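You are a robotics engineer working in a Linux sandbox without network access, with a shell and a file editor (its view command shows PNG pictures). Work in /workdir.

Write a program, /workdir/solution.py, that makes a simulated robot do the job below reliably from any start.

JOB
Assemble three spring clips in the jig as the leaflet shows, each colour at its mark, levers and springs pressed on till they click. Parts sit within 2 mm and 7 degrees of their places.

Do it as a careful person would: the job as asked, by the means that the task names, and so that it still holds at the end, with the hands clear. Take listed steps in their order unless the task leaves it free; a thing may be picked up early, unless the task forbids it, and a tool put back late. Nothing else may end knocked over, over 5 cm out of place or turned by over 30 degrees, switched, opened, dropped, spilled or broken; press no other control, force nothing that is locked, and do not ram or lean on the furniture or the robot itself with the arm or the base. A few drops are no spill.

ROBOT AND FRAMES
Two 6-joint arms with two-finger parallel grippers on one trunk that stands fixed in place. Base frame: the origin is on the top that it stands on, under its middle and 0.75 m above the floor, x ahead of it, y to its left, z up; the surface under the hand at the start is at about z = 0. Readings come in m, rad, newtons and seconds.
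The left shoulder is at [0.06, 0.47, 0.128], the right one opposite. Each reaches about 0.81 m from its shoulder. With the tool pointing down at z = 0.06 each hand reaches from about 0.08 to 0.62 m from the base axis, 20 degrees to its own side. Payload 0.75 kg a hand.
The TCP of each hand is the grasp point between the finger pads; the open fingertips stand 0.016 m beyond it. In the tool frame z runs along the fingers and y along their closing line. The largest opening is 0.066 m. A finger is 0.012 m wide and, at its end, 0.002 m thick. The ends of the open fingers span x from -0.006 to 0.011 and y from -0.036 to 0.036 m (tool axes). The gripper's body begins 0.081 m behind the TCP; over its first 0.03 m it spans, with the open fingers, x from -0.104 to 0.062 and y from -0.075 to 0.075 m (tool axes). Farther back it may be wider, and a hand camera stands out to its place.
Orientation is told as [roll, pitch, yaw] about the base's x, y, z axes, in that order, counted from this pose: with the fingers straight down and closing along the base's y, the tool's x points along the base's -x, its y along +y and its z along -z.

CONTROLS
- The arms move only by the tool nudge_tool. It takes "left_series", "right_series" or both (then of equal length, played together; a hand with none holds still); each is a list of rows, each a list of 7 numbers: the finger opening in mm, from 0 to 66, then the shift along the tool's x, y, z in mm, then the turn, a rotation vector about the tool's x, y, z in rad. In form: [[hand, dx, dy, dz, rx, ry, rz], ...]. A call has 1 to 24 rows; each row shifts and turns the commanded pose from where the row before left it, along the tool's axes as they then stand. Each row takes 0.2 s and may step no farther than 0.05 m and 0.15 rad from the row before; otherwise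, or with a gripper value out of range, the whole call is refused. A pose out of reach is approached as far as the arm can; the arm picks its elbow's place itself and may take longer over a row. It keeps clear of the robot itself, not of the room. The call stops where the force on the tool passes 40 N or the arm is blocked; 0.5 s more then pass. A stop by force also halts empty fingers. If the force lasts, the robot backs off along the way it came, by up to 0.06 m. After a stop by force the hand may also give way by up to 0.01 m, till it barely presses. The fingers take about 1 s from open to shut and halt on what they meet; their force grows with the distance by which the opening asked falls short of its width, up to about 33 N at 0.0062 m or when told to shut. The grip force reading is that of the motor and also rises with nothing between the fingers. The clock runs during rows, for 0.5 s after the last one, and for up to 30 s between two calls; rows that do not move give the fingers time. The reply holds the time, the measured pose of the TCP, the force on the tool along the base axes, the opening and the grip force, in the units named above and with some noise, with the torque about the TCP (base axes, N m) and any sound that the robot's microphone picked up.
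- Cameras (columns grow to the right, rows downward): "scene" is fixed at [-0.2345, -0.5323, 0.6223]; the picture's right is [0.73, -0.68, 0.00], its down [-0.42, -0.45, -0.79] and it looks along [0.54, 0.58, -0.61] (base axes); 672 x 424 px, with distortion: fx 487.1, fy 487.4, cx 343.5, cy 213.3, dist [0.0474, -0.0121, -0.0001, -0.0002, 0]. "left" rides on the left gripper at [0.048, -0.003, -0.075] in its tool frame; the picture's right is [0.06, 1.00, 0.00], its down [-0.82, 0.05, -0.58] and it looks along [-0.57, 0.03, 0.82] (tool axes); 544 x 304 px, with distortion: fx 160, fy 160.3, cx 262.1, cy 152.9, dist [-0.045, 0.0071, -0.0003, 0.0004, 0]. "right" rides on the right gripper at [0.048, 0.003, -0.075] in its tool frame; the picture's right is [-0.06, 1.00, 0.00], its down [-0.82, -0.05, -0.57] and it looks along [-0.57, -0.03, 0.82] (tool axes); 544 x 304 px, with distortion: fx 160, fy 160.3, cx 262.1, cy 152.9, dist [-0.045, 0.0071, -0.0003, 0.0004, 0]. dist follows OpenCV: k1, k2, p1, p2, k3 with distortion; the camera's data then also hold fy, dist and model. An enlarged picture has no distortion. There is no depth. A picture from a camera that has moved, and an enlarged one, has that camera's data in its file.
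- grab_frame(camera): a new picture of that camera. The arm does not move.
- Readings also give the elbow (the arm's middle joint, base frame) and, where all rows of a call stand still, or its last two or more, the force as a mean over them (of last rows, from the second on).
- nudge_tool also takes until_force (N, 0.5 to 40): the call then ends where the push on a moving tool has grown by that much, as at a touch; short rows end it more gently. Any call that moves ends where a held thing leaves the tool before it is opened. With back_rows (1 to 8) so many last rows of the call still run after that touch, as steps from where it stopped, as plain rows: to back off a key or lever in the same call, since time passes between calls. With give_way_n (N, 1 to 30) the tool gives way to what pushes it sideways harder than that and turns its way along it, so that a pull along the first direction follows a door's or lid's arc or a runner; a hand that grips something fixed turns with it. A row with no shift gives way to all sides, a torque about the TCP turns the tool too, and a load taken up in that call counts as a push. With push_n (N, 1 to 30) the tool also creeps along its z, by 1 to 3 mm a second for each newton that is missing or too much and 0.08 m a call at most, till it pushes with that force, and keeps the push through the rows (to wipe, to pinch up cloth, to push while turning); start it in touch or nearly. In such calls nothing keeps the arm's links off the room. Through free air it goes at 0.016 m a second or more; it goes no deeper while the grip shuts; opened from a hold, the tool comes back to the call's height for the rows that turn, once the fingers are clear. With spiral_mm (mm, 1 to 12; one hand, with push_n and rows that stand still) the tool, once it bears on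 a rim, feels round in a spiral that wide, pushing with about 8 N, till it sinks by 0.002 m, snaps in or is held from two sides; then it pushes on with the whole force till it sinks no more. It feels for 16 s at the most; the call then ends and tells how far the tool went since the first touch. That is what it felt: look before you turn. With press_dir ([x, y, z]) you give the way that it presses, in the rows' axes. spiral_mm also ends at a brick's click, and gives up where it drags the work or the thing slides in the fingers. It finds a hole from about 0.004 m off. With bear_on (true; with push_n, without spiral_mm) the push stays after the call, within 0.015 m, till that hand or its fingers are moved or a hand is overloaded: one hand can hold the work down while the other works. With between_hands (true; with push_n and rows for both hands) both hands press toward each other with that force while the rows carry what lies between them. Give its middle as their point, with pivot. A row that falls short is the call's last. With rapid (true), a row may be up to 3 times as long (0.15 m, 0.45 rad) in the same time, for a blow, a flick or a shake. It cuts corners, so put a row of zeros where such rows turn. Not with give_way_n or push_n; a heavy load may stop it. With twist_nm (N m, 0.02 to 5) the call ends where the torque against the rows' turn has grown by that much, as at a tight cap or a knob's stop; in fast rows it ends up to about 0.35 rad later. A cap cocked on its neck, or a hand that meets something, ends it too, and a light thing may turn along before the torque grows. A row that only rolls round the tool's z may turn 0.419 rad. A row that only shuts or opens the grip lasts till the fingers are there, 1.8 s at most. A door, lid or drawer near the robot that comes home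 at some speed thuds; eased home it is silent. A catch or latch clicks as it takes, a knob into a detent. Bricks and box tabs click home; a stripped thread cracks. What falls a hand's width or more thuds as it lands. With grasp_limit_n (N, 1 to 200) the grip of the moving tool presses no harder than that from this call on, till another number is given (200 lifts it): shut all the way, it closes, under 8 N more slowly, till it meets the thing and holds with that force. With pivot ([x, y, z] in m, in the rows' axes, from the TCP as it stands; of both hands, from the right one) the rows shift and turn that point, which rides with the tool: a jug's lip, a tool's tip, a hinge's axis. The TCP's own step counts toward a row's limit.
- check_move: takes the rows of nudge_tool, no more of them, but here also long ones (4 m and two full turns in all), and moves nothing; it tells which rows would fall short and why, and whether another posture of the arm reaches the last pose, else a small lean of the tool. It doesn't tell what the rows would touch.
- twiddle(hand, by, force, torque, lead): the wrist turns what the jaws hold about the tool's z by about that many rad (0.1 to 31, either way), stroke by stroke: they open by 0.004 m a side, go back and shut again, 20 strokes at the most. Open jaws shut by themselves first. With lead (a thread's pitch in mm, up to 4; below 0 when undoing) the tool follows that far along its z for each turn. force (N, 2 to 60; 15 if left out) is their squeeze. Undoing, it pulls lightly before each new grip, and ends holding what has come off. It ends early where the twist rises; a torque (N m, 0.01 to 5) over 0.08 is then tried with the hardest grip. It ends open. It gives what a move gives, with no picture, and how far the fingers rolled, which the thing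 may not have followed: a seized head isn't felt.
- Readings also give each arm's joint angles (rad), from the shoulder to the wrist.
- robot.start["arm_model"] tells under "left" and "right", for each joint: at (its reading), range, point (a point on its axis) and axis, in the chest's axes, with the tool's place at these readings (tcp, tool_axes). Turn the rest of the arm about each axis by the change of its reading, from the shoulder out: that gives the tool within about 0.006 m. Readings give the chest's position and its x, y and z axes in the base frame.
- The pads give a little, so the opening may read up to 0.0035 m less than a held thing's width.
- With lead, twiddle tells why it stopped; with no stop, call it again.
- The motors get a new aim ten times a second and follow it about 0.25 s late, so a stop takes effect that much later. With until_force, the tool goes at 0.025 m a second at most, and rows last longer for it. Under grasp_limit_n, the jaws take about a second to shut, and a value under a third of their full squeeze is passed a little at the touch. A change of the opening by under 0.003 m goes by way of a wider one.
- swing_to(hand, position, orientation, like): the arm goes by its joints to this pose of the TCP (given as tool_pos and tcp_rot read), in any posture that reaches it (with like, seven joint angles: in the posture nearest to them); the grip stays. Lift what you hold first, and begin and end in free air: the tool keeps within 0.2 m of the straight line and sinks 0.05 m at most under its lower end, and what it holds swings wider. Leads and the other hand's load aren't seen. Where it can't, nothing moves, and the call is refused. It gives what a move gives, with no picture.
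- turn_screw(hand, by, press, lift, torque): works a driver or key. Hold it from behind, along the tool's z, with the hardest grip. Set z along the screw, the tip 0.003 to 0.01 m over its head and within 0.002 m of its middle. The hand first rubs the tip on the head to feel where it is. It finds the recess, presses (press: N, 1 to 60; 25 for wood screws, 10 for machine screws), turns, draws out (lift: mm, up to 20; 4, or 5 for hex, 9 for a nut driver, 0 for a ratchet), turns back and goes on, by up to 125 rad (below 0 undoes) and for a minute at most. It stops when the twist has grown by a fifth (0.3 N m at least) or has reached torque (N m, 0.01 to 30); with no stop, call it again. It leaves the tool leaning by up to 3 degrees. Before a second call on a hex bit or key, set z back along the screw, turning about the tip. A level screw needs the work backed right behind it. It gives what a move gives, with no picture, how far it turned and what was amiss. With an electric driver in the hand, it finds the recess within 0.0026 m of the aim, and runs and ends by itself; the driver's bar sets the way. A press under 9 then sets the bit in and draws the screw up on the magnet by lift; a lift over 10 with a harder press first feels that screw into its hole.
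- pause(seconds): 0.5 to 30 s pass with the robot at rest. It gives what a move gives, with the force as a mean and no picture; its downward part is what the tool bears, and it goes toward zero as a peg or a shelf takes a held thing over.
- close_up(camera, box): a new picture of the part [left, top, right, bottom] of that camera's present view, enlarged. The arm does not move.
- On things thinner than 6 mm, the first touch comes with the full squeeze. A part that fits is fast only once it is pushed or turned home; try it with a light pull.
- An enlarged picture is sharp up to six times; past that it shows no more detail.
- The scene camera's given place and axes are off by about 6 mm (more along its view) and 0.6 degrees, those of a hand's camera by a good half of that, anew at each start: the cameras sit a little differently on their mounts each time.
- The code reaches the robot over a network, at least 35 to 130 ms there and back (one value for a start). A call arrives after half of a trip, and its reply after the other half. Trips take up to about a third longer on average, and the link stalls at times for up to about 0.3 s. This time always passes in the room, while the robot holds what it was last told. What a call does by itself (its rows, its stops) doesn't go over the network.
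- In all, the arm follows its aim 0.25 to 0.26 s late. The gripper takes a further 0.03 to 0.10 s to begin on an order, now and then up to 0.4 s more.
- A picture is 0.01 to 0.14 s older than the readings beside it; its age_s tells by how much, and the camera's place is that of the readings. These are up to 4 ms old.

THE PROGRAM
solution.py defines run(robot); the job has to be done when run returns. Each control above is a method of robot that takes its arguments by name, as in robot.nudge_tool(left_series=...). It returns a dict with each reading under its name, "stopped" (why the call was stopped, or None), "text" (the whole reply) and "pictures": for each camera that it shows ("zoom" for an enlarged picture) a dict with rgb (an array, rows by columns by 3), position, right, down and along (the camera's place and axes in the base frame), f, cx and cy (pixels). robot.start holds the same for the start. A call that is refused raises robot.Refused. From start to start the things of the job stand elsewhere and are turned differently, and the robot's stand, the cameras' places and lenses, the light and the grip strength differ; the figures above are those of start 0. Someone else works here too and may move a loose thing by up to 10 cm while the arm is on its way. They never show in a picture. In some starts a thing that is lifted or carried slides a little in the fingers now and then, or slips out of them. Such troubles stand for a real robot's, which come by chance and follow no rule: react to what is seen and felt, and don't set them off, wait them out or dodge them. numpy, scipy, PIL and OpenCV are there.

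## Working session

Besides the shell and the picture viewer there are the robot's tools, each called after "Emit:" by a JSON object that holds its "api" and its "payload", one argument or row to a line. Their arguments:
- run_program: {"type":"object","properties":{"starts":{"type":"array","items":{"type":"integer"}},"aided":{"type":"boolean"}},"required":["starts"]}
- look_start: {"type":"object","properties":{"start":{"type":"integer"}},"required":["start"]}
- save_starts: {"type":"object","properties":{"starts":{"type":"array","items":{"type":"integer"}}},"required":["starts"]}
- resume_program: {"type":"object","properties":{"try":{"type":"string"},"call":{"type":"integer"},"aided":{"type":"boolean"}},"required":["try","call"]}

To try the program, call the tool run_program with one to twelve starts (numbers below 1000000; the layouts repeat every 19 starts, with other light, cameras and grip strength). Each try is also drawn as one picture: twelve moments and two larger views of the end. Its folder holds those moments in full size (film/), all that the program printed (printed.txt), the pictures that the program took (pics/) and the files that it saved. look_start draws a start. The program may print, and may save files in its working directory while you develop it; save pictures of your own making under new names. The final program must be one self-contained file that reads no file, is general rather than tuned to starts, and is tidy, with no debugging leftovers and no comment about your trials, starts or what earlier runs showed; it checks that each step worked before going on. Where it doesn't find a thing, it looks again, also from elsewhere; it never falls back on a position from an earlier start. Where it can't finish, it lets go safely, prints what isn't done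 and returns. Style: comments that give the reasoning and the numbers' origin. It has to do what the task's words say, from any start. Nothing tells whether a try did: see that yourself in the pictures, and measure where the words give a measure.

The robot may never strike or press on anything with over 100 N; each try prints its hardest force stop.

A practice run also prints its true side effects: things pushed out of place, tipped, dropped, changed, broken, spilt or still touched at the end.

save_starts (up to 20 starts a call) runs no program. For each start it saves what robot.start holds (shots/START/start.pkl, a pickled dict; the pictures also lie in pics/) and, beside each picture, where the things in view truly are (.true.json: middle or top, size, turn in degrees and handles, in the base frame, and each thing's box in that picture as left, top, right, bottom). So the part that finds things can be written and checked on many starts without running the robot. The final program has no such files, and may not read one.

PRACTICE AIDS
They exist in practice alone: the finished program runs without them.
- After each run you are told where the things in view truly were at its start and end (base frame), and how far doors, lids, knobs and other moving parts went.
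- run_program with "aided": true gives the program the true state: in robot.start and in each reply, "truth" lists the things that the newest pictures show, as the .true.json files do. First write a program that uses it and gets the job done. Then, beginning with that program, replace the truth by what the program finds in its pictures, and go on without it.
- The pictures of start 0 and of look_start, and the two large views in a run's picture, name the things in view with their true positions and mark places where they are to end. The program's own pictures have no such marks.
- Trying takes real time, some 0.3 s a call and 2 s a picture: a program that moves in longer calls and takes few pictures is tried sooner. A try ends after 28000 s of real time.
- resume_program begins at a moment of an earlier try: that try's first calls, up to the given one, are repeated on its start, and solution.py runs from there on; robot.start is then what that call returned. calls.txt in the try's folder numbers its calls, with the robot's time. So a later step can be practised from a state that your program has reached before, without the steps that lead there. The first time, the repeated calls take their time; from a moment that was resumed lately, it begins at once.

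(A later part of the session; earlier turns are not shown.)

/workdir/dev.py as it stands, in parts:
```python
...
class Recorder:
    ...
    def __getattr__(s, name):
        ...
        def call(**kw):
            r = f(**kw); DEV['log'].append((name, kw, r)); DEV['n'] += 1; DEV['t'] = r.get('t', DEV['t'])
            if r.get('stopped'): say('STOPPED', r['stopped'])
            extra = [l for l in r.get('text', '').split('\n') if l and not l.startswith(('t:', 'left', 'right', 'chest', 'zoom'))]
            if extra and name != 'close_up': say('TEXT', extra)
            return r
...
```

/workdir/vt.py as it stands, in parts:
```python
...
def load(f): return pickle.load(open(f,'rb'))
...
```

Emit:
{"api": "run_program", "payload": {
  "starts": [10,16,21,22,25,32,33,12,37,38,39,40]
}}

```text
start 10: the program ran to its end; ended at 841 s after 551 calls; force stops 0; side effects: none; picture: runs/028_start10/film.png
truly, at the start (base frame, m): large clip base middle [0.314, 0.222, 0.021], turned -31.0 degrees; large clip base middle [0.287, 0.183, 0.021], turned 144.0 degrees; large clip base middle [0.265, 0.139, 0.021], turned -35.0 degrees; red clip lever middle [0.176, -0.3, 0.017], turned -14.0 degrees; large clip spring middle [0.401, 0.066, 0.006], turned 130.0 degrees; yellow clip lever middle [0.154, -0.344, 0.017], turned -8.0 degrees; large clip spring middle [0.213, -0.167, 0.006], turned 38.0 degrees; blue clip lever middle [0.175, -0.251, 0.017], turned 171.0 degrees; large clip spring middle [0.387, -0.204, 0.006], turned 149.0 degrees; ribbed parts board middle [0.289, 0.181, 0.008], turned -123.0 degrees; brass thumb nut middle [0.295, 0.4, 0.009], turned 90.0 degrees; ribbed parts board middle [0.168, -0.298, 0.008], turned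 -101.0 degrees; leaflet middle [0.596, 0.008, 0.133], turned -81.0 degrees; brass thumb nut middle [0.23, 0.4, 0.009], turned 90.0 degrees; thick black washer middle [0.46, 0.413, 0.016], turned -90.0 degrees; brass core insert middle [0.3, 0.475, 0.008], turned -80.0 degrees
truly, at the end (base frame, m): large clip base middle [0.281, -0.05, 0.026], turned 0.0 degrees; large clip base middle [0.282, 0.012, 0.026], turned 0.0 degrees; large clip base middle [0.281, -0.112, 0.026], turned 0.0 degrees; red clip lever middle [0.277, 0.012, 0.027], turned 1.0 degrees; large clip spring middle [0.269, 0.012, 0.026], turned -1.0 degrees; yellow clip lever middle [0.277, -0.05, 0.027], turned 1.0 degrees; large clip spring middle [0.268, -0.112, 0.026], turned 3.0 degrees; blue clip lever middle [0.277, -0.112, 0.027], turned 0.0 degrees; large clip spring middle [0.268, -0.05, 0.026], turned 1.0 degrees; ribbed parts board middle [0.168, -0.298, 0.008], turned -101.0 degrees; brass thumb nut middle [0.23, 0.4, 0.009], turned 90.0 degrees; ribbed parts board middle [0.289, 0.181, 0.008], turned -123.0 degrees; brass thumb nut middle [0.295, 0.4, 0.009], turned 90.0 degrees; black core insert middle [0.23, 0.475, 0.008], turned -87.0 degrees; brass core insert middle [0.3, 0.475, 0.008], turned -80.0 degrees; brass core insert middle [0.23, 0.535, 0.008], turned -85.0 degrees
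All three clips are assembled.

start 16: the program ran to its end; ended at 777 s after 530 calls; force stops 0; side effects: none; picture: runs/028_start16/film.png
truly, at the start (base frame, m): large clip base middle [0.198, 0.26, 0.021], turned 7.0 degrees; large clip base middle [0.201, 0.212, 0.021], turned -178.0 degrees; large clip base middle [0.212, 0.165, 0.021], turned 3.0 degrees; red clip lever middle [0.187, -0.306, 0.017], turned -1.0 degrees; large clip spring middle [0.361, -0.016, 0.006], turned -21.0 degrees; yellow clip lever middle [0.176, -0.354, 0.017], turned 5.0 degrees; large clip spring middle [0.292, -0.188, 0.006], turned 30.0 degrees; blue clip lever middle [0.175, -0.259, 0.017], turned -176.0 degrees; large clip spring middle [0.279, -0.273, 0.006], turned -157.0 degrees; ribbed parts board middle [0.204, 0.212, 0.008], turned -85.0 degrees; leaflet middle [0.572, -0.139, 0.133], turned -93.0 degrees; ribbed parts board middle [0.179, -0.306, 0.008], turned -88.0 degrees; brass thumb nut middle [0.295, 0.4, 0.009], turned 90.0 degrees; brass thumb nut middle [0.23, 0.4, 0.009], turned 90.0 degrees; thick black washer middle [0.46, 0.413, 0.016], turned -90.0 degrees; copper sprue bush middle [0.46, 0.465, 0.019], turned -90.0 degrees
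truly, at the end (base frame, m): large clip base middle [0.281, 0.012, 0.026], turned 0.0 degrees; large clip base middle [0.281, -0.112, 0.026], turned 0.0 degrees; large clip base middle [0.281, -0.05, 0.026], turned 0.0 degrees; red clip lever middle [0.276, 0.012, 0.027], turned 0.0 degrees; large clip spring middle [0.268, 0.012, 0.026], turned -180.0 degrees; yellow clip lever middle [0.277, -0.05, 0.027], turned 0.0 degrees; large clip spring middle [0.268, -0.112, 0.026], turned 0.0 degrees; blue clip lever middle [0.277, -0.112, 0.027], turned 0.0 degrees; large clip spring middle [0.268, -0.05, 0.026], turned 180.0 degrees; ribbed parts board middle [0.179, -0.306, 0.008], turned -88.0 degrees; ribbed parts board middle [0.204, 0.212, 0.008], turned -85.0 degrees; brass thumb nut middle [0.23, 0.4, 0.009], turned 90.0 degrees; brass thumb nut middle [0.295, 0.4, 0.009], turned 90.0 degrees; black core insert middle [0.23, 0.475, 0.008], turned -87.0 degrees; brass core insert middle [0.3, 0.475, 0.008], turned -80.0 degrees; brass core insert middle [0.23, 0.535, 0.008], turned -85.0 degrees
All three clips are assembled.

start 21: the program ran to its end; ended at 749 s after 484 calls; force stops 0; side effects: none; picture: runs/028_start21/film.png
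truly, at the start (base frame, m): large clip base middle [0.235, 0.231, 0.021], turned -30.0 degrees; large clip base middle [0.209, 0.191, 0.021], turned 145.0 degrees; large clip base middle [0.187, 0.147, 0.021], turned -34.0 degrees; red clip lever middle [0.352, -0.301, 0.017], turned 12.0 degrees; large clip spring middle [0.403, 0.189, 0.006], turned -98.0 degrees; yellow clip lever middle [0.352, -0.351, 0.017], turned 18.0 degrees; large clip spring middle [0.437, -0.091, 0.006], turned -18.0 degrees; blue clip lever middle [0.33, -0.257, 0.017], turned -163.0 degrees; large clip spring middle [0.533, -0.27, 0.006], turned -94.0 degrees; ribbed parts board middle [0.21, 0.19, 0.008], turned -122.0 degrees; leaflet middle [0.58, -0.036, 0.133], turned -90.0 degrees; brass thumb nut middle [0.295, 0.4, 0.009], turned 90.0 degrees; ribbed parts board middle [0.344, -0.303, 0.008], turned -75.0 degrees; brass thumb nut middle [0.23, 0.4, 0.009], turned 90.0 degrees; brass core insert middle [0.3, 0.475, 0.008], turned -80.0 degrees; black core insert middle [0.23, 0.475, 0.008], turned -87.0 degrees
truly, at the end (base frame, m): large clip base middle [0.281, 0.013, 0.026], turned 0.0 degrees; large clip base middle [0.281, -0.112, 0.026], turned 0.0 degrees; large clip base middle [0.282, -0.05, 0.026], turned 0.0 degrees; red clip lever middle [0.277, 0.013, 0.027], turned 0.0 degrees; large clip spring middle [0.268, 0.013, 0.026], turned 0.0 degrees; yellow clip lever middle [0.277, -0.05, 0.027], turned 0.0 degrees; large clip spring middle [0.268, -0.112, 0.026], turned 180.0 degrees; blue clip lever middle [0.277, -0.112, 0.027], turned 0.0 degrees; large clip spring middle [0.269, -0.05, 0.026], turned -1.0 degrees; ribbed parts board middle [0.21, 0.19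, 0.008], turned -122.0 degrees; brass thumb nut middle [0.23, 0.4, 0.009], turned 90.0 degrees; ribbed parts board middle [0.344, -0.303, 0.008], turned -75.0 degrees; brass thumb nut middle [0.295, 0.4, 0.009], turned 90.0 degrees; black core insert middle [0.23, 0.475, 0.008], turned -87.0 degrees; brass core insert middle [0.3, 0.475, 0.008], turned -80.0 degrees; brass core insert middle [0.23, 0.535, 0.008], turned -85.0 degrees
All three clips are assembled.

start 22: the program ran to its end; ended at 701 s after 453 calls; force stops 0; side effects: none; picture: runs/028_start22/film.png
truly, at the start (base frame, m): large clip base middle [0.323, 0.318, 0.021], turned -6.0 degrees; large clip base middle [0.315, 0.271, 0.021], turned 169.0 degrees; large clip base middle [0.314, 0.222, 0.021], turned -10.0 degrees; red clip lever middle [0.216, -0.231, 0.017], turned 11.0 degrees; large clip spring middle [0.435, 0.25, 0.006], turned 122.0 degrees; yellow clip lever middle [0.215, -0.281, 0.017], turned 17.0 degrees; large clip spring middle [0.409, -0.093, 0.006], turned -81.0 degrees; blue clip lever middle [0.194, -0.187, 0.017], turned -164.0 degrees; large clip spring middle [0.356, -0.024, 0.006], turned -167.0 degrees; brass thumb nut middle [0.295, 0.45, 0.009], turned 90.0 degrees; thick black washer middle [0.46, 0.463, 0.016], turned -90.0 degrees; ribbed parts board middle [0.317, 0.27, 0.008], turned -98.0 degrees; copper sprue bush middle [0.46, 0.515, 0.019], turned -90.0 degrees; brass thumb nut middle [0.23, 0.45, 0.009], turned 90.0 degrees; brass core insert middle [0.3, 0.525, 0.008], turned -80.0 degrees; wooden bush holder middle [0.46, 0.515, 0.009], turned -90.0 degrees
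truly, at the end (base frame, m): large clip base middle [0.281, 0.0, 0.026], turned 0.0 degrees; large clip base middle [0.281, -0.062, 0.026], turned 0.0 degrees; large clip base middle [0.281, 0.063, 0.026], turned 0.0 degrees; red clip lever middle [0.276, 0.063, 0.027], turned 0.0 degrees; large clip spring middle [0.268, 0.063, 0.026], turned -2.0 degrees; yellow clip lever middle [0.277, 0.0, 0.027], turned 0.0 degrees; large clip spring middle [0.268, -0.062, 0.026], turned 180.0 degrees; blue clip lever middle [0.277, -0.062, 0.027], turned 0.0 degrees; large clip spring middle [0.268, 0.0, 0.026], turned 0.0 degrees; ribbed parts board middle [0.208, -0.233, 0.008], turned -76.0 degrees; ribbed parts board middle [0.317, 0.27, 0.008], turned -98.0 degrees; brass thumb nut middle [0.23, 0.45, 0.009], turned 90.0 degrees; brass thumb nut middle [0.295, 0.45, 0.009], turned 90.0 degrees; black core insert middle [0.23, 0.525, 0.008], turned -87.0 degrees; brass core insert middle [0.3, 0.525, 0.008], turned -80.0 degrees; thick black washer middle [0.46, 0.463, 0.016], turned -90.0 degrees
All three clips are assembled.

start 25: the program ran to its end; ended at 661 s after 449 calls; force stops 0; side effects: none; picture: runs/028_start25/film.png
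truly, at the start (base frame, m): large clip base middle [0.333, 0.224, 0.021], turned 6.0 degrees; large clip base middle [0.336, 0.176, 0.021], turned -179.0 degrees; large clip base middle [0.346, 0.128, 0.021], turned 2.0 degrees; red clip lever middle [0.241, -0.276, 0.017], turned -33.0 degrees; large clip spring middle [0.353, -0.047, 0.006], turned 6.0 degrees; yellow clip lever middle [0.206, -0.311, 0.017], turned -27.0 degrees; large clip spring middle [0.356, -0.096, 0.006], turned -36.0 degrees; blue clip lever middle [0.256, -0.23, 0.017], turned 152.0 degrees; large clip spring middle [0.49, -0.243, 0.006], turned 24.0 degrees; ribbed parts board middle [0.339, 0.176, 0.008], turned -86.0 degrees; ribbed parts board middle [0.234, -0.272, 0.008], turned -120.0 degrees; leaflet middle [0.539, 0.02, 0.133], turned -93.0 degrees; brass thumb nut middle [0.295, 0.4, 0.009], turned 90.0 degrees; brass thumb nut middle [0.23, 0.4, 0.009], turned 90.0 degrees; thick black washer middle [0.46, 0.413, 0.016], turned -90.0 degrees; brass core insert middle [0.3, 0.475, 0.008], turned -80.0 degrees
truly, at the end (base frame, m): large clip base middle [0.281, 0.012, 0.026], turned 0.0 degrees; large clip base middle [0.281, -0.05, 0.026], turned 0.0 degrees; large clip base middle [0.281, -0.113, 0.026], turned 0.0 degrees; red clip lever middle [0.277, 0.012, 0.027], turned 0.0 degrees; large clip spring middle [0.268, -0.112, 0.026], turned 180.0 degrees; yellow clip lever middle [0.277, -0.05, 0.027], turned 0.0 degrees; large clip spring middle [0.269, 0.012, 0.026], turned -180.0 degrees; blue clip lever middle [0.277, -0.113, 0.027], turned 0.0 degrees; large clip spring middle [0.268, -0.05, 0.026], turned -180.0 degrees; ribbed parts board middle [0.234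, -0.272, 0.008], turned -120.0 degrees; brass thumb nut middle [0.23, 0.4, 0.009], turned 90.0 degrees; brass thumb nut middle [0.295, 0.4, 0.009], turned 90.0 degrees; ribbed parts board middle [0.339, 0.176, 0.008], turned -86.0 degrees; black core insert middle [0.23, 0.475, 0.008], turned -87.0 degrees; brass core insert middle [0.3, 0.475, 0.008], turned -80.0 degrees; brass core insert middle [0.23, 0.535, 0.008], turned -85.0 degrees
All three clips are assembled.

start 32: the program ran to its end; ended at 933 s after 563 calls; force stops 0; side effects: none; picture: runs/028_start32/film.png
truly, at the start (base frame, m): large clip base middle [0.368, 0.296, 0.021], turned -13.0 degrees; large clip base middle [0.354, 0.25, 0.021], turned 162.0 degrees; large clip base middle [0.347, 0.202, 0.021], turned -17.0 degrees; red clip lever middle [0.309, -0.198, 0.017], turned 23.0 degrees; large clip spring middle [0.373, 0.007, 0.006], turned -98.0 degrees; yellow clip lever middle [0.318, -0.247, 0.017], turned 29.0 degrees; blue clip lever middle [0.279, -0.16, 0.017], turned -152.0 degrees; large clip spring middle [0.394, -0.246, 0.006], turned 178.0 degrees; ribbed parts board middle [0.301, -0.202, 0.008], turned -64.0 degrees; ribbed parts board middle [0.357, 0.249, 0.008], turned -105.0 degrees; leaflet middle [0.602, 0.061, 0.133], turned -87.0 degrees; brass thumb nut middle [0.295, 0.5, 0.009], turned 90.0 degrees; brass thumb nut middle [0.23, 0.5, 0.009], turned 90.0 degrees
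truly, at the end (base frame, m): large clip base middle [0.281, 0.051, 0.026], turned 0.0 degrees; large clip base middle [0.281, 0.113, 0.026], turned 0.0 degrees; large clip base middle [0.281, -0.012, 0.026], turned 0.0 degrees; red clip lever middle [0.277, 0.113, 0.027], turned 0.0 degrees; large clip spring middle [0.268, 0.113, 0.026], turned -1.0 degrees; yellow clip lever middle [0.277, 0.05, 0.027], turned 0.0 degrees; large clip spring middle [0.269, 0.051, 0.026], turned 179.0 degrees; blue clip lever middle [0.277, -0.012, 0.027], turned 0.0 degrees; large clip spring middle [0.268, -0.012, 0.026], turned 0.0 degrees; ribbed parts board middle [0.301, -0.202, 0.008], turned -64.0 degrees; ribbed parts board middle [0.357, 0.249, 0.008], turned -105.0 degrees; brass thumb nut middle [0.23, 0.5, 0.009], turned 90.0 degrees; brass thumb nut middle [0.295, 0.5, 0.009], turned 90.0 degrees; black core insert middle [0.23, 0.575, 0.008], turned -87.0 degrees; brass core insert middle [0.3, 0.575, 0.008], turned -80.0 degrees; thick black washer middle [0.46, 0.513, 0.016], turned -90.0 degrees
All three clips are assembled.

start 33: the program ran to its end; ended at 904 s after 562 calls; force stops 0; side effects: none; picture: runs/028_start33/film.png
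truly, at the start (base frame, m): large clip base middle [0.218, 0.261, 0.021], turned 16.0 degrees; large clip base middle [0.229, 0.214, 0.021], turned -169.0 degrees; large clip base middle [0.247, 0.169, 0.021], turned 12.0 degrees; red clip lever middle [0.158, -0.138, 0.017], turned 4.0 degrees; yellow clip lever middle [0.151, -0.187, 0.017], turned 10.0 degrees; large clip spring middle [0.344, -0.127, 0.006], turned 141.0 degrees; blue clip lever middle [0.142, -0.092, 0.017], turned -171.0 degrees; large clip spring middle [0.431, -0.078, 0.006], turned 1.0 degrees; leaflet middle [0.592, -0.076, 0.133], turned -83.0 degrees; ribbed parts board middle [0.232, 0.214, 0.008], turned -76.0 degrees; ribbed parts board middle [0.15, -0.139, 0.008], turned -83.0 degrees; brass thumb nut middle [0.295, 0.45, 0.009], turned 90.0 degrees; brass thumb nut middle [0.23, 0.45, 0.009], turned 90.0 degrees; thick black washer middle [0.46, 0.463, 0.016], turned -90.0 degrees; brass core insert middle [0.3, 0.525, 0.008], turned -80.0 degrees; black core insert middle [0.23, 0.525, 0.008], turned -87.0 degrees
truly, at the end (base frame, m): large clip base middle [0.281, 0.063, 0.026], turned 0.0 degrees; large clip base middle [0.281, 0.0, 0.026], turned 0.0 degrees; large clip base middle [0.281, -0.062, 0.026], turned 0.0 degrees; red clip lever middle [0.276, 0.063, 0.027], turned 0.0 degrees; large clip spring middle [0.268, 0.063, 0.026], turned -180.0 degrees; yellow clip lever middle [0.277, 0.0, 0.027], turned 0.0 degrees; large clip spring middle [0.269, -0.062, 0.026], turned 0.0 degrees; blue clip lever middle [0.277, -0.062, 0.027], turned 0.0 degrees; large clip spring middle [0.268, 0.0, 0.026], turned 180.0 degrees; ribbed parts board middle [0.232, 0.214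, 0.008], turned -76.0 degrees; ribbed parts board middle [0.15, -0.139, 0.008], turned -83.0 degrees; brass thumb nut middle [0.23, 0.45, 0.009], turned 90.0 degrees; brass thumb nut middle [0.295, 0.45, 0.009], turned 90.0 degrees; black core insert middle [0.23, 0.525, 0.008], turned -87.0 degrees; brass core insert middle [0.3, 0.525, 0.008], turned -80.0 degrees; thick black washer middle [0.46, 0.463, 0.016], turned -90.0 degrees
All three clips are assembled.

start 12: the program ran to its end; ended at 751 s after 501 calls; force stops 0; side effects: none; picture: runs/028_start12/film.png
truly, at the start (base frame, m): large clip base middle [0.22, 0.225, 0.021], turned -23.0 degrees; large clip base middle [0.199, 0.182, 0.021], turned 152.0 degrees; large clip base middle [0.184, 0.136, 0.021], turned -27.0 degrees; red clip lever middle [0.164, -0.302, 0.017], turned -36.0 degrees; large clip spring middle [0.364, 0.164, 0.006], turned -94.0 degrees; yellow clip lever middle [0.128, -0.335, 0.017], turned -30.0 degrees; large clip spring middle [0.409, -0.224, 0.006], turned 54.0 degrees; blue clip lever middle [0.182, -0.256, 0.017], turned 149.0 degrees; large clip spring middle [0.374, -0.287, 0.006], turned -117.0 degrees; ribbed parts board middle [0.201, 0.181, 0.008], turned -115.0 degrees; leaflet middle [0.561, -0.081, 0.133], turned -91.0 degrees; ribbed parts board middle [0.158, -0.297, 0.008], turned -123.0 degrees; brass thumb nut middle [0.295, 0.4, 0.009], turned 90.0 degrees; brass thumb nut middle [0.23, 0.4, 0.009], turned 90.0 degrees; thick black washer middle [0.46, 0.413, 0.016], turned -90.0 degrees; brass core insert middle [0.3, 0.475, 0.008], turned -80.0 degrees
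truly, at the end (base frame, m): large clip base middle [0.281, 0.012, 0.026], turned 0.0 degrees; large clip base middle [0.281, -0.05, 0.026], turned 0.0 degrees; large clip base middle [0.281, -0.112, 0.026], turned 0.0 degrees; red clip lever middle [0.277, 0.012, 0.027], turned 0.0 degrees; large clip spring middle [0.268, 0.012, 0.026], turned -4.0 degrees; yellow clip lever middle [0.277, -0.05, 0.027], turned 0.0 degrees; large clip spring middle [0.268, -0.051, 0.026], turned -179.0 degrees; blue clip lever middle [0.277, -0.112, 0.027], turned 0.0 degrees; large clip spring middle [0.268, -0.112, 0.026], turned -1.0 degrees; ribbed parts board middle [0.158, -0.297, 0.008], turned -123.0 degrees; ribbed parts board middle [0.201, 0.181, 0.008], turned -115.0 degrees; brass thumb nut middle [0.23, 0.4, 0.009], turned 90.0 degrees; brass thumb nut middle [0.295, 0.4, 0.009], turned 90.0 degrees; black core insert middle [0.23, 0.475, 0.008], turned -87.0 degrees; brass core insert middle [0.3, 0.475, 0.008], turned -80.0 degrees; brass core insert middle [0.23, 0.535, 0.008], turned -85.0 degrees
All three clips are assembled.

start 37: the program ran to its end; ended at 675 s after 450 calls; force stops 0; side effects: none; picture: runs/028_start37/film.png
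truly, at the start (base frame, m): large clip base middle [0.321, 0.198, 0.021], turned 10.0 degrees; large clip base middle [0.327, 0.15, 0.021], turned -175.0 degrees; large clip base middle [0.339, 0.103, 0.021], turned 6.0 degrees; red clip lever middle [0.187, -0.271, 0.017], turned -14.0 degrees; large clip spring middle [0.185, 0.315, 0.006], turned 73.0 degrees; yellow clip lever middle [0.165, -0.316, 0.017], turned -8.0 degrees; large clip spring middle [0.386, -0.049, 0.006], turned 135.0 degrees; blue clip lever middle [0.187, -0.222, 0.017], turned 171.0 degrees; large clip spring middle [0.367, -0.099, 0.006], turned -98.0 degrees; leaflet middle [0.53, -0.071, 0.133], turned -93.0 degrees; thick black washer middle [0.41, 0.463, 0.016], turned -90.0 degrees; copper sprue bush middle [0.41, 0.515, 0.019], turned -90.0 degrees; wooden bush holder middle [0.41, 0.515, 0.009], turned -90.0 degrees; thick black washer middle [0.41, 0.567, 0.016], turned -90.0 degrees; ribbed parts board middle [0.329, 0.15, 0.008], turned -82.0 degrees; steel locating ring middle [0.33, 0.55, 0.005], turned -90.0 degrees
truly, at the end (base frame, m): large clip base middle [0.231, 0.0, 0.026], turned 0.0 degrees; large clip base middle [0.231, -0.062, 0.026], turned 0.0 degrees; large clip base middle [0.231, 0.062, 0.026], turned 0.0 degrees; red clip lever middle [0.227, 0.062, 0.027], turned 0.0 degrees; large clip spring middle [0.218, 0.063, 0.026], turned 1.0 degrees; yellow clip lever middle [0.227, 0.0, 0.027], turned 0.0 degrees; large clip spring middle [0.218, 0.0, 0.026], turned 0.0 degrees; blue clip lever middle [0.227, -0.062, 0.027], turned 0.0 degrees; large clip spring middle [0.218, -0.063, 0.026], turned 0.0 degrees; ribbed parts board middle [0.179,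 -0.27, 0.008], turned -101.0 degrees; brass thumb nut middle [0.18, 0.45, 0.009], turned 90.0 degrees; brass thumb nut middle [0.245, 0.45, 0.009], turned 90.0 degrees; ribbed parts board middle [0.329, 0.15, 0.008], turned -82.0 degrees; black core insert middle [0.18, 0.525, 0.008], turned -87.0 degrees; brass core insert middle [0.25, 0.525, 0.008], turned -80.0 degrees; thick black washer middle [0.41, 0.463, 0.016], turned -90.0 degrees
All three clips are assembled.

start 38: the program ran to its end; ended at 684 s after 468 calls; force stops 0; side effects: none; picture: runs/028_start38/film.png
truly, at the start (base frame, m): large clip base middle [0.254, 0.279, 0.021], turned -29.0 degrees; large clip base middle [0.228, 0.238, 0.021], turned 146.0 degrees; large clip base middle [0.208, 0.193, 0.021], turned -33.0 degrees; red clip lever middle [0.144, -0.248, 0.017], turned -9.0 degrees; large clip spring middle [0.357, 0.114, 0.006], turned -57.0 degrees; yellow clip lever middle [0.126, -0.295, 0.017], turned -3.0 degrees; large clip spring middle [0.386, -0.213, 0.006], turned -97.0 degrees; blue clip lever middle [0.139, -0.199, 0.017], turned 176.0 degrees; large clip spring middle [0.208, -0.186, 0.006], turned -153.0 degrees; ribbed parts board middle [0.23, 0.237, 0.008], turned -121.0 degrees; leaflet middle [0.537, -0.09, 0.133], turned -89.0 degrees; ribbed parts board middle [0.136, -0.247, 0.008], turned -96.0 degrees; brass thumb nut middle [0.245, 0.45, 0.009], turned 90.0 degrees; thick black washer middle [0.41, 0.463, 0.016], turned -90.0 degrees; brass thumb nut middle [0.18, 0.45, 0.009], turned 90.0 degrees; copper sprue bush middle [0.41, 0.515, 0.019], turned -90.0 degrees
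truly, at the end (base frame, m): large clip base middle [0.231, 0.0, 0.026], turned 0.0 degrees; large clip base middle [0.231, -0.062, 0.026], turned 0.0 degrees; large clip base middle [0.231, 0.063, 0.026], turned 0.0 degrees; red clip lever middle [0.226, 0.063, 0.027], turned 0.0 degrees; large clip spring middle [0.218, 0.063, 0.026], turned 3.0 degrees; yellow clip lever middle [0.227, 0.0, 0.027], turned 0.0 degrees; large clip spring middle [0.218, 0.0, 0.026], turned -2.0 degrees; blue clip lever middle [0.227, -0.062, 0.027], turned 0.0 degrees; large clip spring middle [0.218, -0.062, 0.026], turned -180.0 degrees; ribbed parts board middle [0.23, 0.237, 0.008], turned -121.0 degrees; ribbed parts board middle [0.136, -0.247, 0.008], turned -96.0 degrees; brass thumb nut middle [0.245, 0.45, 0.009], turned 90.0 degrees; brass thumb nut middle [0.18, 0.45, 0.009], turned 90.0 degrees; black core insert middle [0.18, 0.525, 0.008], turned -87.0 degrees; brass core insert middle [0.25, 0.525, 0.008], turned -80.0 degrees; thick black washer middle [0.41, 0.463, 0.016], turned -90.0 degrees
All three clips are assembled.

start 39: the program ran to its end; ended at 647 s after 431 calls; force stops 0; side effects: none; picture: runs/028_start39/film.png
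truly, at the start (base frame, m): large clip base middle [0.201, 0.248, 0.021], turned 16.0 degrees; large clip base middle [0.212, 0.202, 0.021], turned -169.0 degrees; large clip base middle [0.23, 0.156, 0.021], turned 12.0 degrees; red clip lever middle [0.272, -0.264, 0.017], turned 32.0 degrees; large clip spring middle [0.355, 0.044, 0.006], turned 27.0 degrees; yellow clip lever middle [0.288, -0.311, 0.017], turned 38.0 degrees; large clip spring middle [0.401, -0.092, 0.006], turned -46.0 degrees; blue clip lever middle [0.236, -0.231, 0.017], turned -143.0 degrees; large clip spring middle [0.385, -0.288, 0.006], turned 24.0 degrees; ribbed parts board middle [0.265, -0.269, 0.008], turned -55.0 degrees; ribbed parts board middle [0.214, 0.202, 0.008], turned -76.0 degrees; brass thumb nut middle [0.295, 0.4, 0.009], turned 90.0 degrees; leaflet middle [0.593, 0.027, 0.133], turned -90.0 degrees; thick black washer middle [0.46, 0.413, 0.016], turned -90.0 degrees; brass thumb nut middle [0.23, 0.4, 0.009], turned 90.0 degrees; copper sprue bush middle [0.46, 0.465, 0.019], turned -90.0 degrees
truly, at the end (base frame, m): large clip base middle [0.281, 0.012, 0.026], turned 0.0 degrees; large clip base middle [0.281, -0.051, 0.026], turned 0.0 degrees; large clip base middle [0.281, -0.112, 0.026], turned 0.0 degrees; red clip lever middle [0.277, 0.012, 0.027], turned 0.0 degrees; large clip spring middle [0.268, 0.012, 0.026], turned -179.0 degrees; yellow clip lever middle [0.277, -0.05, 0.027], turned 0.0 degrees; large clip spring middle [0.268, -0.113, 0.026], turned -180.0 degrees; blue clip lever middle [0.277, -0.112, 0.027], turned 0.0 degrees; large clip spring middle [0.268, -0.051, 0.026], turned -180.0 degrees; ribbed parts board middle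 [0.265, -0.269, 0.008], turned -55.0 degrees; ribbed parts board middle [0.214, 0.202, 0.008], turned -76.0 degrees; brass thumb nut middle [0.23, 0.4, 0.009], turned 90.0 degrees; brass thumb nut middle [0.295, 0.4, 0.009], turned 90.0 degrees; black core insert middle [0.23, 0.475, 0.008], turned -87.0 degrees; brass core insert middle [0.3, 0.475, 0.008], turned -80.0 degrees; brass core insert middle [0.23, 0.535, 0.008], turned -85.0 degrees
All three clips are assembled.

start 40: the program ran to its end; ended at 752 s after 515 calls; force stops 0; side effects: none; picture: runs/028_start40/film.png
truly, at the start (base frame, m): large clip base middle [0.235, 0.231, 0.021], turned -30.0 degrees; large clip base middle [0.209, 0.191, 0.021], turned 145.0 degrees; large clip base middle [0.187, 0.147, 0.021], turned -34.0 degrees; red clip lever middle [0.352, -0.301, 0.017], turned 12.0 degrees; large clip spring middle [0.403, 0.189, 0.006], turned -98.0 degrees; yellow clip lever middle [0.352, -0.351, 0.017], turned 18.0 degrees; large clip spring middle [0.437, -0.091, 0.006], turned -18.0 degrees; blue clip lever middle [0.33, -0.257, 0.017], turned -163.0 degrees; large clip spring middle [0.533, -0.27, 0.006], turned -94.0 degrees; ribbed parts board middle [0.21, 0.19, 0.008], turned -122.0 degrees; leaflet middle [0.58, -0.036, 0.133], turned -90.0 degrees; ribbed parts board middle [0.344, -0.303, 0.008], turned -75.0 degrees; brass thumb nut middle [0.295, 0.4, 0.009], turned 90.0 degrees; brass thumb nut middle [0.23, 0.4, 0.009], turned 90.0 degrees; thick black washer middle [0.46, 0.413, 0.016], turned -90.0 degrees; brass core insert middle [0.3, 0.475, 0.008], turned -80.0 degrees
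truly, at the end (base frame, m): large clip base middle [0.281, 0.012, 0.026], turned 1.0 degrees; large clip base middle [0.281, -0.05, 0.026], turned 0.0 degrees; large clip base middle [0.281, -0.112, 0.026], turned 0.0 degrees; red clip lever middle [0.277, 0.012, 0.027], turned 1.0 degrees; large clip spring middle [0.269, 0.012, 0.026], turned 0.0 degrees; yellow clip lever middle [0.277, -0.05, 0.027], turned 0.0 degrees; large clip spring middle [0.268, -0.112, 0.026], turned 180.0 degrees; blue clip lever middle [0.277, -0.112, 0.027], turned 0.0 degrees; large clip spring middle [0.533, -0.27, 0.006], turned -94.0 degrees; ribbed parts board middle [0.21, 0.19, 0.008], turned -122.0 degrees; brass thumb nut middle [0.23, 0.4, 0.009], turned 90.0 degrees; ribbed parts board middle [0.344, -0.303, 0.008], turned -75.0 degrees; brass thumb nut middle [0.295, 0.4, 0.009], turned 90.0 degrees; leaflet middle [0.341, 0.157, 0.043], turned -91.0 degrees; black core insert middle [0.23, 0.475, 0.008], turned -87.0 degrees; brass core insert middle [0.3, 0.475, 0.008], turned -80.0 degrees
Not done: the spring at the yellow mark (the nest does not show as it should)
```

```bash
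cd /workdir; for d in runs/028*; do echo == $d; grep -E "TROUBLE|SLID|STOPPED|FAILED|TEXT" $d/say.txt | cut -c1-200 | grep -v "heard: snap" | head -14; done
```

```text
== runs/028_start10
[29 44s] TEXT ['every row is in reach']
[67 104s] TEXT ['every row is in reach']
[96 152s] TEXT ['every row is in reach']
[152 229s] TEXT ['every row is in reach']
[194 284s] TEXT ['every row is in reach']
[208 302s] SLID (-0.15 0.00 -0.88 | 0.0 -0.2 0.0) (1.82 0.03 -1.53 | 0.4 -1.6 -1.3) 27.00
[246 371s] TEXT ['every row is in reach']
[323 491s] TEXT ['every row is in reach']
[349 531s] TEXT ['every row is in reach']
[383 578s] TEXT ['every row is in reach']
[437 664s] TEXT ['every row is in reach']
[482 723s] TEXT ['every row is in reach']
== runs/028_start12
[29 44s] TEXT ['every row is in reach']
[78 105s] TEXT ['every row is in reach']
[104 144s] TEXT ['every row is in reach']
[134 182s] TEXT ['every row is in reach']
[184 259s] TEXT ['every row is in reach']
[248 363s] TEXT ['every row is in reach']
[303 441s] TEXT ['every row is in reach']
[324 471s] TEXT ['every row is in reach']
[368 542s] TEXT ['every row is in reach']
[414 615s] TEXT ['every row is in reach']
[457 682s] TEXT ['every row is in reach']
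== runs/028_start16
[29 46s] TEXT ['every row is in reach']
[42 63s] SLID (6.03 0.00 -0.89 | 0.0 0.1 0.0) (4.26 0.04 -2.75 | -0.1 1.7 0.2) 21.70
[59 82s] TEXT ['every row is in reach']
[81 115s] TEXT ['every row is in reach']
[83 117s] TROUBLE the base is no longer where it was
[95 136s] TEXT ['every row is in reach']
[120 179s] TEXT ['every row is in reach']
[168 252s] TEXT ['every row is in reach']
[223 322s] TEXT ['every row is in reach']
[254 358s] TEXT ['every row is in reach']
[298 427s] TEXT ['every row is in reach']
[341 487s] TEXT ['every row is in reach']
[418 607s] TEXT ['every row is in reach']
[477 703s] TEXT ['every row is in reach']
== runs/028_start21
[29 44s] TEXT ['every row is in reach']
[58 78s] TEXT ['every row is in reach']
[85 130s] TEXT ['every row is in reach']
[117 171s] TEXT ['every row is in reach']
[158 239s] TEXT ['every row is in reach']
[194 291s] TEXT ['every row is in reach']
[243 369s] TEXT ['every row is in reach']
[291 440s] TEXT ['every row is in reach']
[336 511s] TEXT ['every row is in reach']
[419 638s] TEXT ['every row is in reach']
== runs/028_start22
[29 47s] TEXT ['every row is in reach']
[65 98s] TEXT ['every row is in reach']
[96 158s] TEXT ['every row is in reach']
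[134 206s] TEXT ['every row is in reach']
[174 272s] TEXT ['every row is in reach']
[196 304s] TEXT ['every row is in reach']
[230 351s] TEXT ['every row is in reach']
[275 416s] TEXT ['every row is in reach']
[313 471s] TEXT ['every row is in reach']
[358 540s] TEXT ['every row is in reach']
[413 629s] TEXT ['every row is in reach']
== runs/028_start25
[29 44s] TEXT ['every row is in reach']
[64 90s] TEXT ['every row is in reach']
[85 120s] TEXT ['every row is in reach']
[121 162s] TEXT ['every row is in reach']
[146 206s] TEXT ['every row is in reach']
[177 245s] TEXT ['every row is in reach']
[189 262s] SLID (0.21 0.00 -0.46 | 0.0 -0.1 0.0) (2.79 0.38 -0.78 | -0.2 -1.0 -6.0) 27.20
[213 295s] TEXT ['every row is in reach']
[249 346s] TEXT ['every row is in reach']
[281 389s] TEXT ['every row is in reach']
[284 399s] TROUBLE the spring is no longer where it was
[296 421s] TEXT ['every row is in reach']
[340 491s] TEXT ['every row is in reach']
[384 564s] TEXT ['every row is in reach']
== runs/028_start32
[29 46s] TEXT ['every row is in reach']
[61 95s] TEXT ['every row is in reach']
[102 159s] TEXT ['every row is in reach']
[156 247s] TEXT ['every row is in reach']
[183 292s] TEXT ['every row is in reach']
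[261 420s] TEXT ['every row is in reach']
[307 505s] TEXT ['every row is in reach']
[328 537s] TEXT ['every row is in reach']
[403 669s] TEXT ['every row is in reach']
[456 750s] TEXT ['every row is in reach']
[500 824s] TEXT ['every row is in reach']
[531 884s] SLID (3.45 0.20 -5.44 | -0.0 -0.9 2.3) (3.53 -0.49 -5.45 | -3.8 -0.9 0.6) 11.90
== runs/028_start33
[29 44s] TEXT ['every row is in reach']
[60 82s] TEXT ['every row is in reach']
[86 121s] TEXT ['every row is in reach']
[129 186s] TEXT ['every row is in reach']
[165 240s] TEXT ['every row is in reach']
[189 275s] TEXT ['every row is in reach']
[290 437s] TEXT ['every row is in reach']
[329 499s] TEXT ['every row is in reach']
[382 592s] TEXT ['every row is in reach']
[430 667s] TEXT ['every row is in reach']
[500 782s] TEXT ['every row is in reach']
== runs/028_start37
[29 45s] TEXT ['every row is in reach']
[61 87s] TEXT ['every row is in reach']
[95 141s] TEXT ['every row is in reach']
[125 180s] TEXT ['every row is in reach']
[149 218s] TEXT ['every row is in reach']
[194 274s] TEXT ['every row is in reach']
[228 323s] TEXT ['every row is in reach']
[277 405s] TEXT ['every row is in reach']
[319 465s] TEXT ['every row is in reach']
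[384 570s] TEXT ['every row is in reach']
[397 593s] TROUBLE the spring has slid too far in the fingers
[410 613s] TEXT ['every row is in reach']
== runs/028_start38
[29 43s] TEXT ['every row is in reach']
[68 97s] TEXT ['every row is in reach']
[102 150s] TEXT ['every row is in reach']
[136 199s] TEXT ['every row is in reach']
[157 228s] TEXT ['every row is in reach']
[168 240s] SLID (0.61 0.00 -0.32 | 0.0 0.0 0.0) (0.04 -0.42 0.58 | 2.0 -0.5 3.6) 27.70
[185 263s] TEXT ['every row is in reach']
[247 349s] TROUBLE no yellow lever is to be seen
[278 402s] TEXT ['every row is in reach']
[317 460s] TEXT ['every row is in reach']
[320 467s] TROUBLE the spring is no longer where it was
[331 484s] TEXT ['every row is in reach']
[378 552s] TEXT ['every row is in reach']
[425 621s] TEXT ['every row is in reach']
== runs/028_start39
[29 43s] TEXT ['every row is in reach']
[63 88s] TEXT ['every row is in reach']
[90 132s] TEXT ['every row is in reach']
[125 172s] TEXT ['every row is in reach']
[159 234s] TEXT ['every row is in reach']
[189 267s] TEXT ['every row is in reach']
[222 312s] TEXT ['every row is in reach']
[269 390s] TEXT ['every row is in reach']
[302 437s] TEXT ['every row is in reach']
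[354 525s] TEXT ['every row is in reach']
[391 577s] TEXT ['every row is in reach']
== runs/028_start40
[29 44s] TEXT ['every row is in reach']
[77 105s] TEXT ['every row is in reach']
[100 138s] TEXT ['every row is in reach']
[130 174s] TEXT ['every row is in reach']
[148 208s] SLID (5.47 0.00 -1.05 | 0.0 -0.0 0.0) (3.39 0.02 -5.50 | -0.2 2.0 0.2) 21.30
[148 208s] TROUBLE the base has slid too far in the fingers
[162 228s] TEXT ['every row is in reach']
[215 298s] TEXT ['every row is in reach']
[255 359s] TEXT ['every row is in reach']
[304 438s] TEXT ['every row is in reach']
[344 501s] TEXT ['every row is in reach']
[387 560s] TEXT ['every row is in reach']
[482 699s] TEXT ['every row is in reach']
[486 706s] TROUBLE the spring is no longer where it was
```

View /workdir/runs/028_start40/film.png

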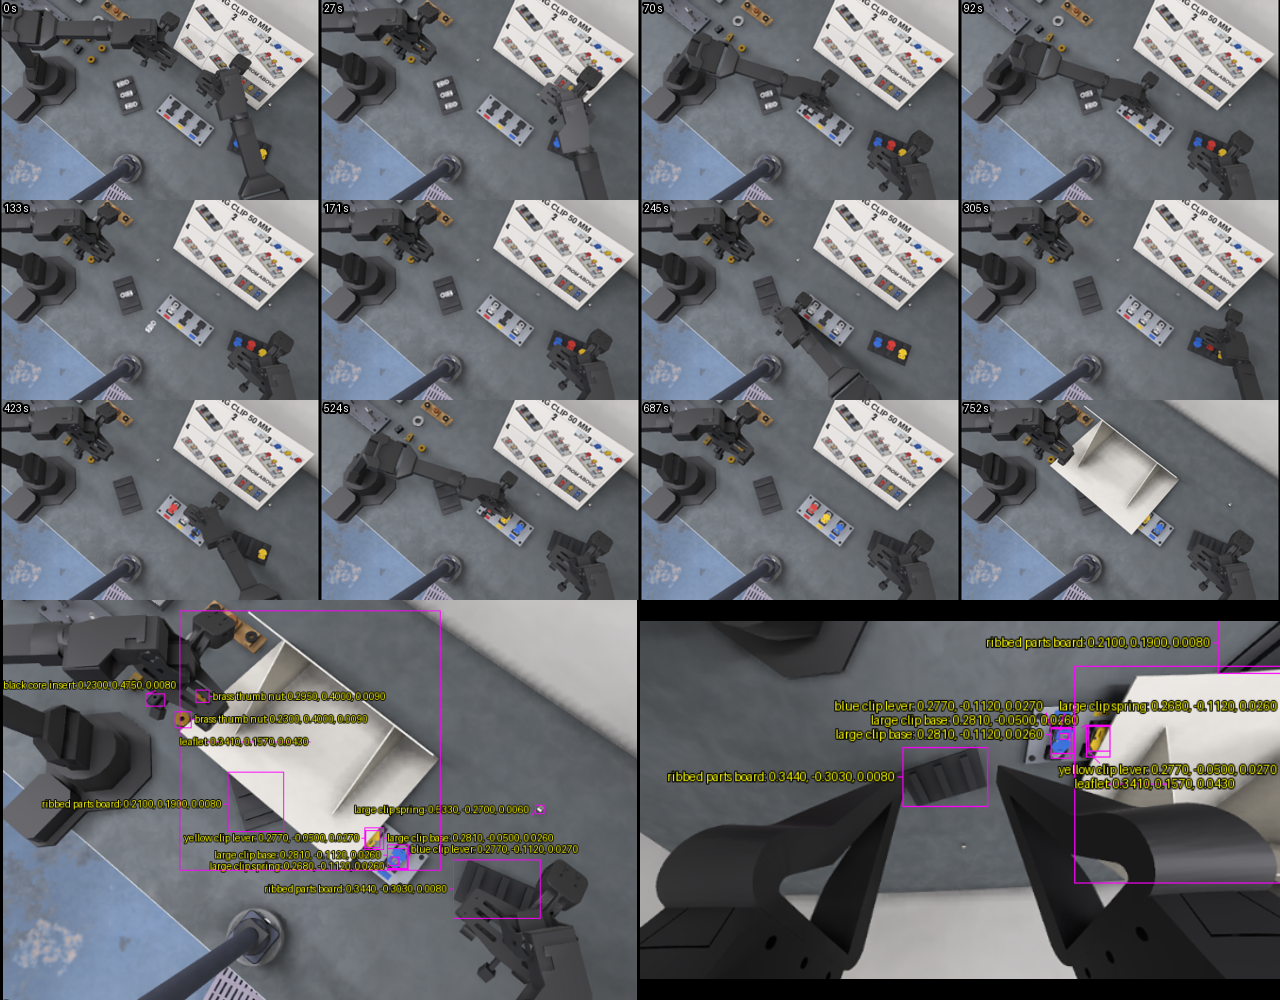

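```bash
cd /workdir && sed -i "s/if extra and name != 'close_up'/if extra and name not in ('close_up', 'check_move')/" dev.py && awk -F'[][ ]' '$2>=474' runs/028_start40/say.txt | cut -c1-170 | head -40; python3 - <<'EOF'
import pickle,numpy as np
L=pickle.load(open('/workdir/runs/028_start40/log.pkl','rb'))
for i in range(474,500):
    n,k,r=L[i]
    if 'right_tool_pos' in r: print(i,n,len(k.get('right_series',[])),r['t'],r['right_tool_pos'],r['right_tcp_rot'],r['right_wrist_force'],r.get('heard'),r['stopped'])
    else: print(i,n)
EOF
```

```text
[481 699s]   fit spring 0.85 (60.26 -1.71 -180.13 | 0.3 0.3 86.1)
[481 699s]   identify 0.85 0.61 [1.366 1.297 1.236]
[481 699s] located spring right (531.09 -266.71 9.46 | 0.0 0.0 86.1)
[482 699s] TEXT ['every row is in reach']
[482 699s] grasp 0 0
[484 705s]   fit spring 0.91 (5.52 1.43 -40.04 | 0.1 0.0 -0.2)
[486 706s]   fit spring 0.18 (5.72 -1.97 -14.47 | 0.1 -0.1 -0.9)
[486 706s] TROUBLE the spring is no longer where it was
[490 712s]   jig 0.43 (281.54 -48.06 19.25 | -0.3 0.1 0.2)
[490 712s] TROUBLE the nest does not show as it should
[494 718s]   jig 0.43 (281.61 -47.68 19.00 | -0.3 0.1 0.2)
[494 718s] TROUBLE the nest does not show as it should
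[498 723s]   jig 0.43 (281.37 -47.76 19.15 | -0.3 0.1 0.2)
[498 723s] TROUBLE the nest does not show as it should
[502 729s]   jig 0.43 (281.37 -47.91 19.02 | -0.3 0.1 0.2)
[502 729s] TROUBLE the nest does not show as it should
[506 734s]   jig 0.42 (281.37 -47.74 19.18 | -0.3 0.1 0.3)
[506 734s] TROUBLE the nest does not show as it should
[510 740s]   jig 0.44 (281.47 -47.64 19.18 | -0.3 0.1 0.2)
[510 740s] TROUBLE the nest does not show as it should
[514 745s]   jig 0.42 (281.50 -47.77 19.10 | -0.2 0.1 0.2)
[514 745s] TROUBLE the nest does not show as it should
474 close_up
475 nudge_tool 0 690.6 [0.2204, -0.2831, 0.2419] [0.031, 0.0, -0.033] [4.4, 4.5, 2.1] None None
476 close_up
477 nudge_tool 0 693.1 [0.2201, -0.2833, 0.2417] [0.031, 0.0, -0.033] [3.1, 3.1, 0.5] None None
478 close_up
479 nudge_tool 0 695.5 [0.2195, -0.2837, 0.2416] [0.031, 0.002, -0.033] [2.7, 3.8, 1.4] None None
480 nudge_tool 13 698.9 [0.4698, -0.2663, 0.2053] [0.03, -0.01, -0.03] [9.7, 5.3, 2.6] None None
481 close_up
482 check_move
483 nudge_tool 24 704.7 [0.5305, -0.2659, 0.0595] [0.004, 0.025, -1.675] [1.1, -0.2, 4.1] None None
484 close_up
485 nudge_tool 3 706.2 [0.5305, -0.2677, 0.0296] [0.003, 0.025, -1.679] [1.9, 1.2, 2.4] None None
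486 close_up
487 nudge_tool 2 707.4 [0.5303, -0.2673, 0.0442] [0.009, 0.03, -1.677] [-0.9, -0.5, -4.0] None None
488 nudge_tool 17 711.4 [0.2648, -0.05, 0.0658] [0.023, 0.014, -0.029] [-3.7, -6.9, -1.1] None None
489 nudge_tool 2 712.3 [0.2649, -0.0498, 0.0659] [0.024, 0.012, -0.03] [-3.3, -7.0, -1.4] None None
490 close_up
491 nudge_tool 2 715.9 [0.2665, -0.0492, 0.0831] [0.028, 0.012, -0.029] [-1.1, -0.8, -4.8] None None
492 nudge_tool 3 717.1 [0.2661, -0.0506, 0.0691] [0.024, 0.009, -0.037] [1.8, 1.4, 3.2] None None
493 nudge_tool 2 718.0 [0.266, -0.0507, 0.0687] [0.024, 0.01, -0.037] [0.3, 0.8, 2.0] None None
494 close_up
495 nudge_tool 2 721.1 [0.2663, -0.0499, 0.0875] [0.026, 0.01, -0.036] [-0.7, -0.7, -4.4] None None
496 nudge_tool 3 722.2 [0.2664, -0.0475, 0.0672] [0.021, 0.01, -0.035] [0.0, 1.1, 3.1] None None
497 nudge_tool 2 723.2 [0.2663, -0.0476, 0.0669] [0.021, 0.012, -0.035] [-0.4, -0.3, 1.9] None None
498 close_up
499 nudge_tool 2 726.6 [0.2668, -0.046, 0.0841] [0.024, 0.01, -0.033] [-0.7, 0.0, -4.8] None None
```

```bash
cd /workdir && grep -E "located|grasp|identify" runs/028_start21/say.txt | tail -8; grep -E "located|grasp|identify" runs/028_start40/say.txt | tail -8;  grep -B12 -A12 "no yellow" runs/028_start38/say.txt | cut -c1-170
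```

```text
[335 511s] located spring right (437.22 -87.39 2.94 | 0.0 0.0 165.7)
[336 511s] grasp 0 0
[385 590s]   identify 0.43 0.84 [0.997 0.767 0.354]
[400 612s]   identify 0.65 0.86 [1.226 1.14  1.088]
[402 614s]   identify 0.57 0.80 [1.234 1.154 1.099]
[418 638s]   identify 0.82 0.62 [1.408 1.321 1.263]
[418 638s] located spring right (531.20 -266.96 8.85 | 0.0 0.0 85.7)
[419 638s] grasp 0 0
[386 560s]   identify 0.88 0.45 [1.548 1.428 1.296]
[386 560s] located spring right (436.75 -86.96 1.49 | 0.0 0.0 166.3)
[387 560s] grasp 0 0
[463 672s]   identify 0.32 0.70 [0.545 0.529 0.536]
[465 675s]   identify 0.67 0.83 [1.123 0.932 0.372]
[481 699s]   identify 0.85 0.61 [1.366 1.297 1.236]
[481 699s] located spring right (531.09 -266.71 9.46 | 0.0 0.0 86.1)
[482 699s] grasp 0 0
[209 301s]   jig 0.67 (243.56 -1.32 18.36 | -0.1 0.1 -0.8)
[209 301s]   fit base 0.59 (5.35 0.39 -9.29 | 0.8 -0.8 0.3)
[209 301s] part in seat (-0.27 -0.46 4.15 | -0.4 0.3 -0.1)
[211 303s] TEXT ['heard: snap']
[216 308s]   jig 0.74 (244.02 -1.19 18.37 | 0.0 0.0 -0.8)
[216 308s]   fit lever 0.97 (2.59 0.49 -25.91 | 1.3 -1.3 0.4)
[216 308s] blue lever in seat (-0.25 -0.69 -0.61 | 0.4 -0.5 0.0) [0.608 1.046 1.655]
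[216 308s] RESULT blue lever 2 True (-0.25 -0.69 -0.61 | 0.4 -0.5 0.0)
[245 347s]   fit lever 0.23 (2.18 -2.64 -104.51 | -0.3 0.1 -166.2)
[245 347s]   identify 0.23 0.47 [1.285 1.019 0.339]
[247 349s]   fit lever 0.26 (-14.77 2.47 -94.85 | -0.5 0.2 -111.9)
[247 349s]   identify 0.26 0.57 [1.355 1.151 0.456]
[247 349s] TROUBLE no yellow lever is to be seen
[251 357s]   jig 0.85 (237.38 1.81 19.64 | -0.2 -0.4 -0.7)
[251 357s]   fit lever 0.41 (-1.90 0.71 -28.59 | -5.5 -3.5 1.7)
[251 357s] yellow lever in seat (-2.72 0.07 -2.67 | -5.3 -3.2 1.2) [1.218 1.166 1.156]
[258 371s]   fit lever 0.31 (-4.97 -8.68 -91.71 | -0.1 -0.1 3.8)
[258 371s]   identify 0.31 0.48 [0.773 0.654 0.403]
[260 374s]   fit lever 0.25 (2.20 -2.73 -93.37 | -0.2 0.4 -164.7)
[260 374s]   identify 0.25 0.47 [1.217 0.949 0.311]
[262 377s]   fit lever 0.42 (6.49 -0.83 -99.68 | 0.3 -1.4 9.5)
[262 377s]   identify 0.42 0.49 [0.704 0.595 0.368]
[277 402s]   fit lever 0.98 (3.29 -0.66 -80.17 | 0.3 -0.2 -3.5)
[277 402s]   identify 0.98 0.64 [1.599 1.572 1.11 ]
[277 402s] located yellow lever right (144.73 -296.56 15.50 | 0.0 0.0 -3.5)
```

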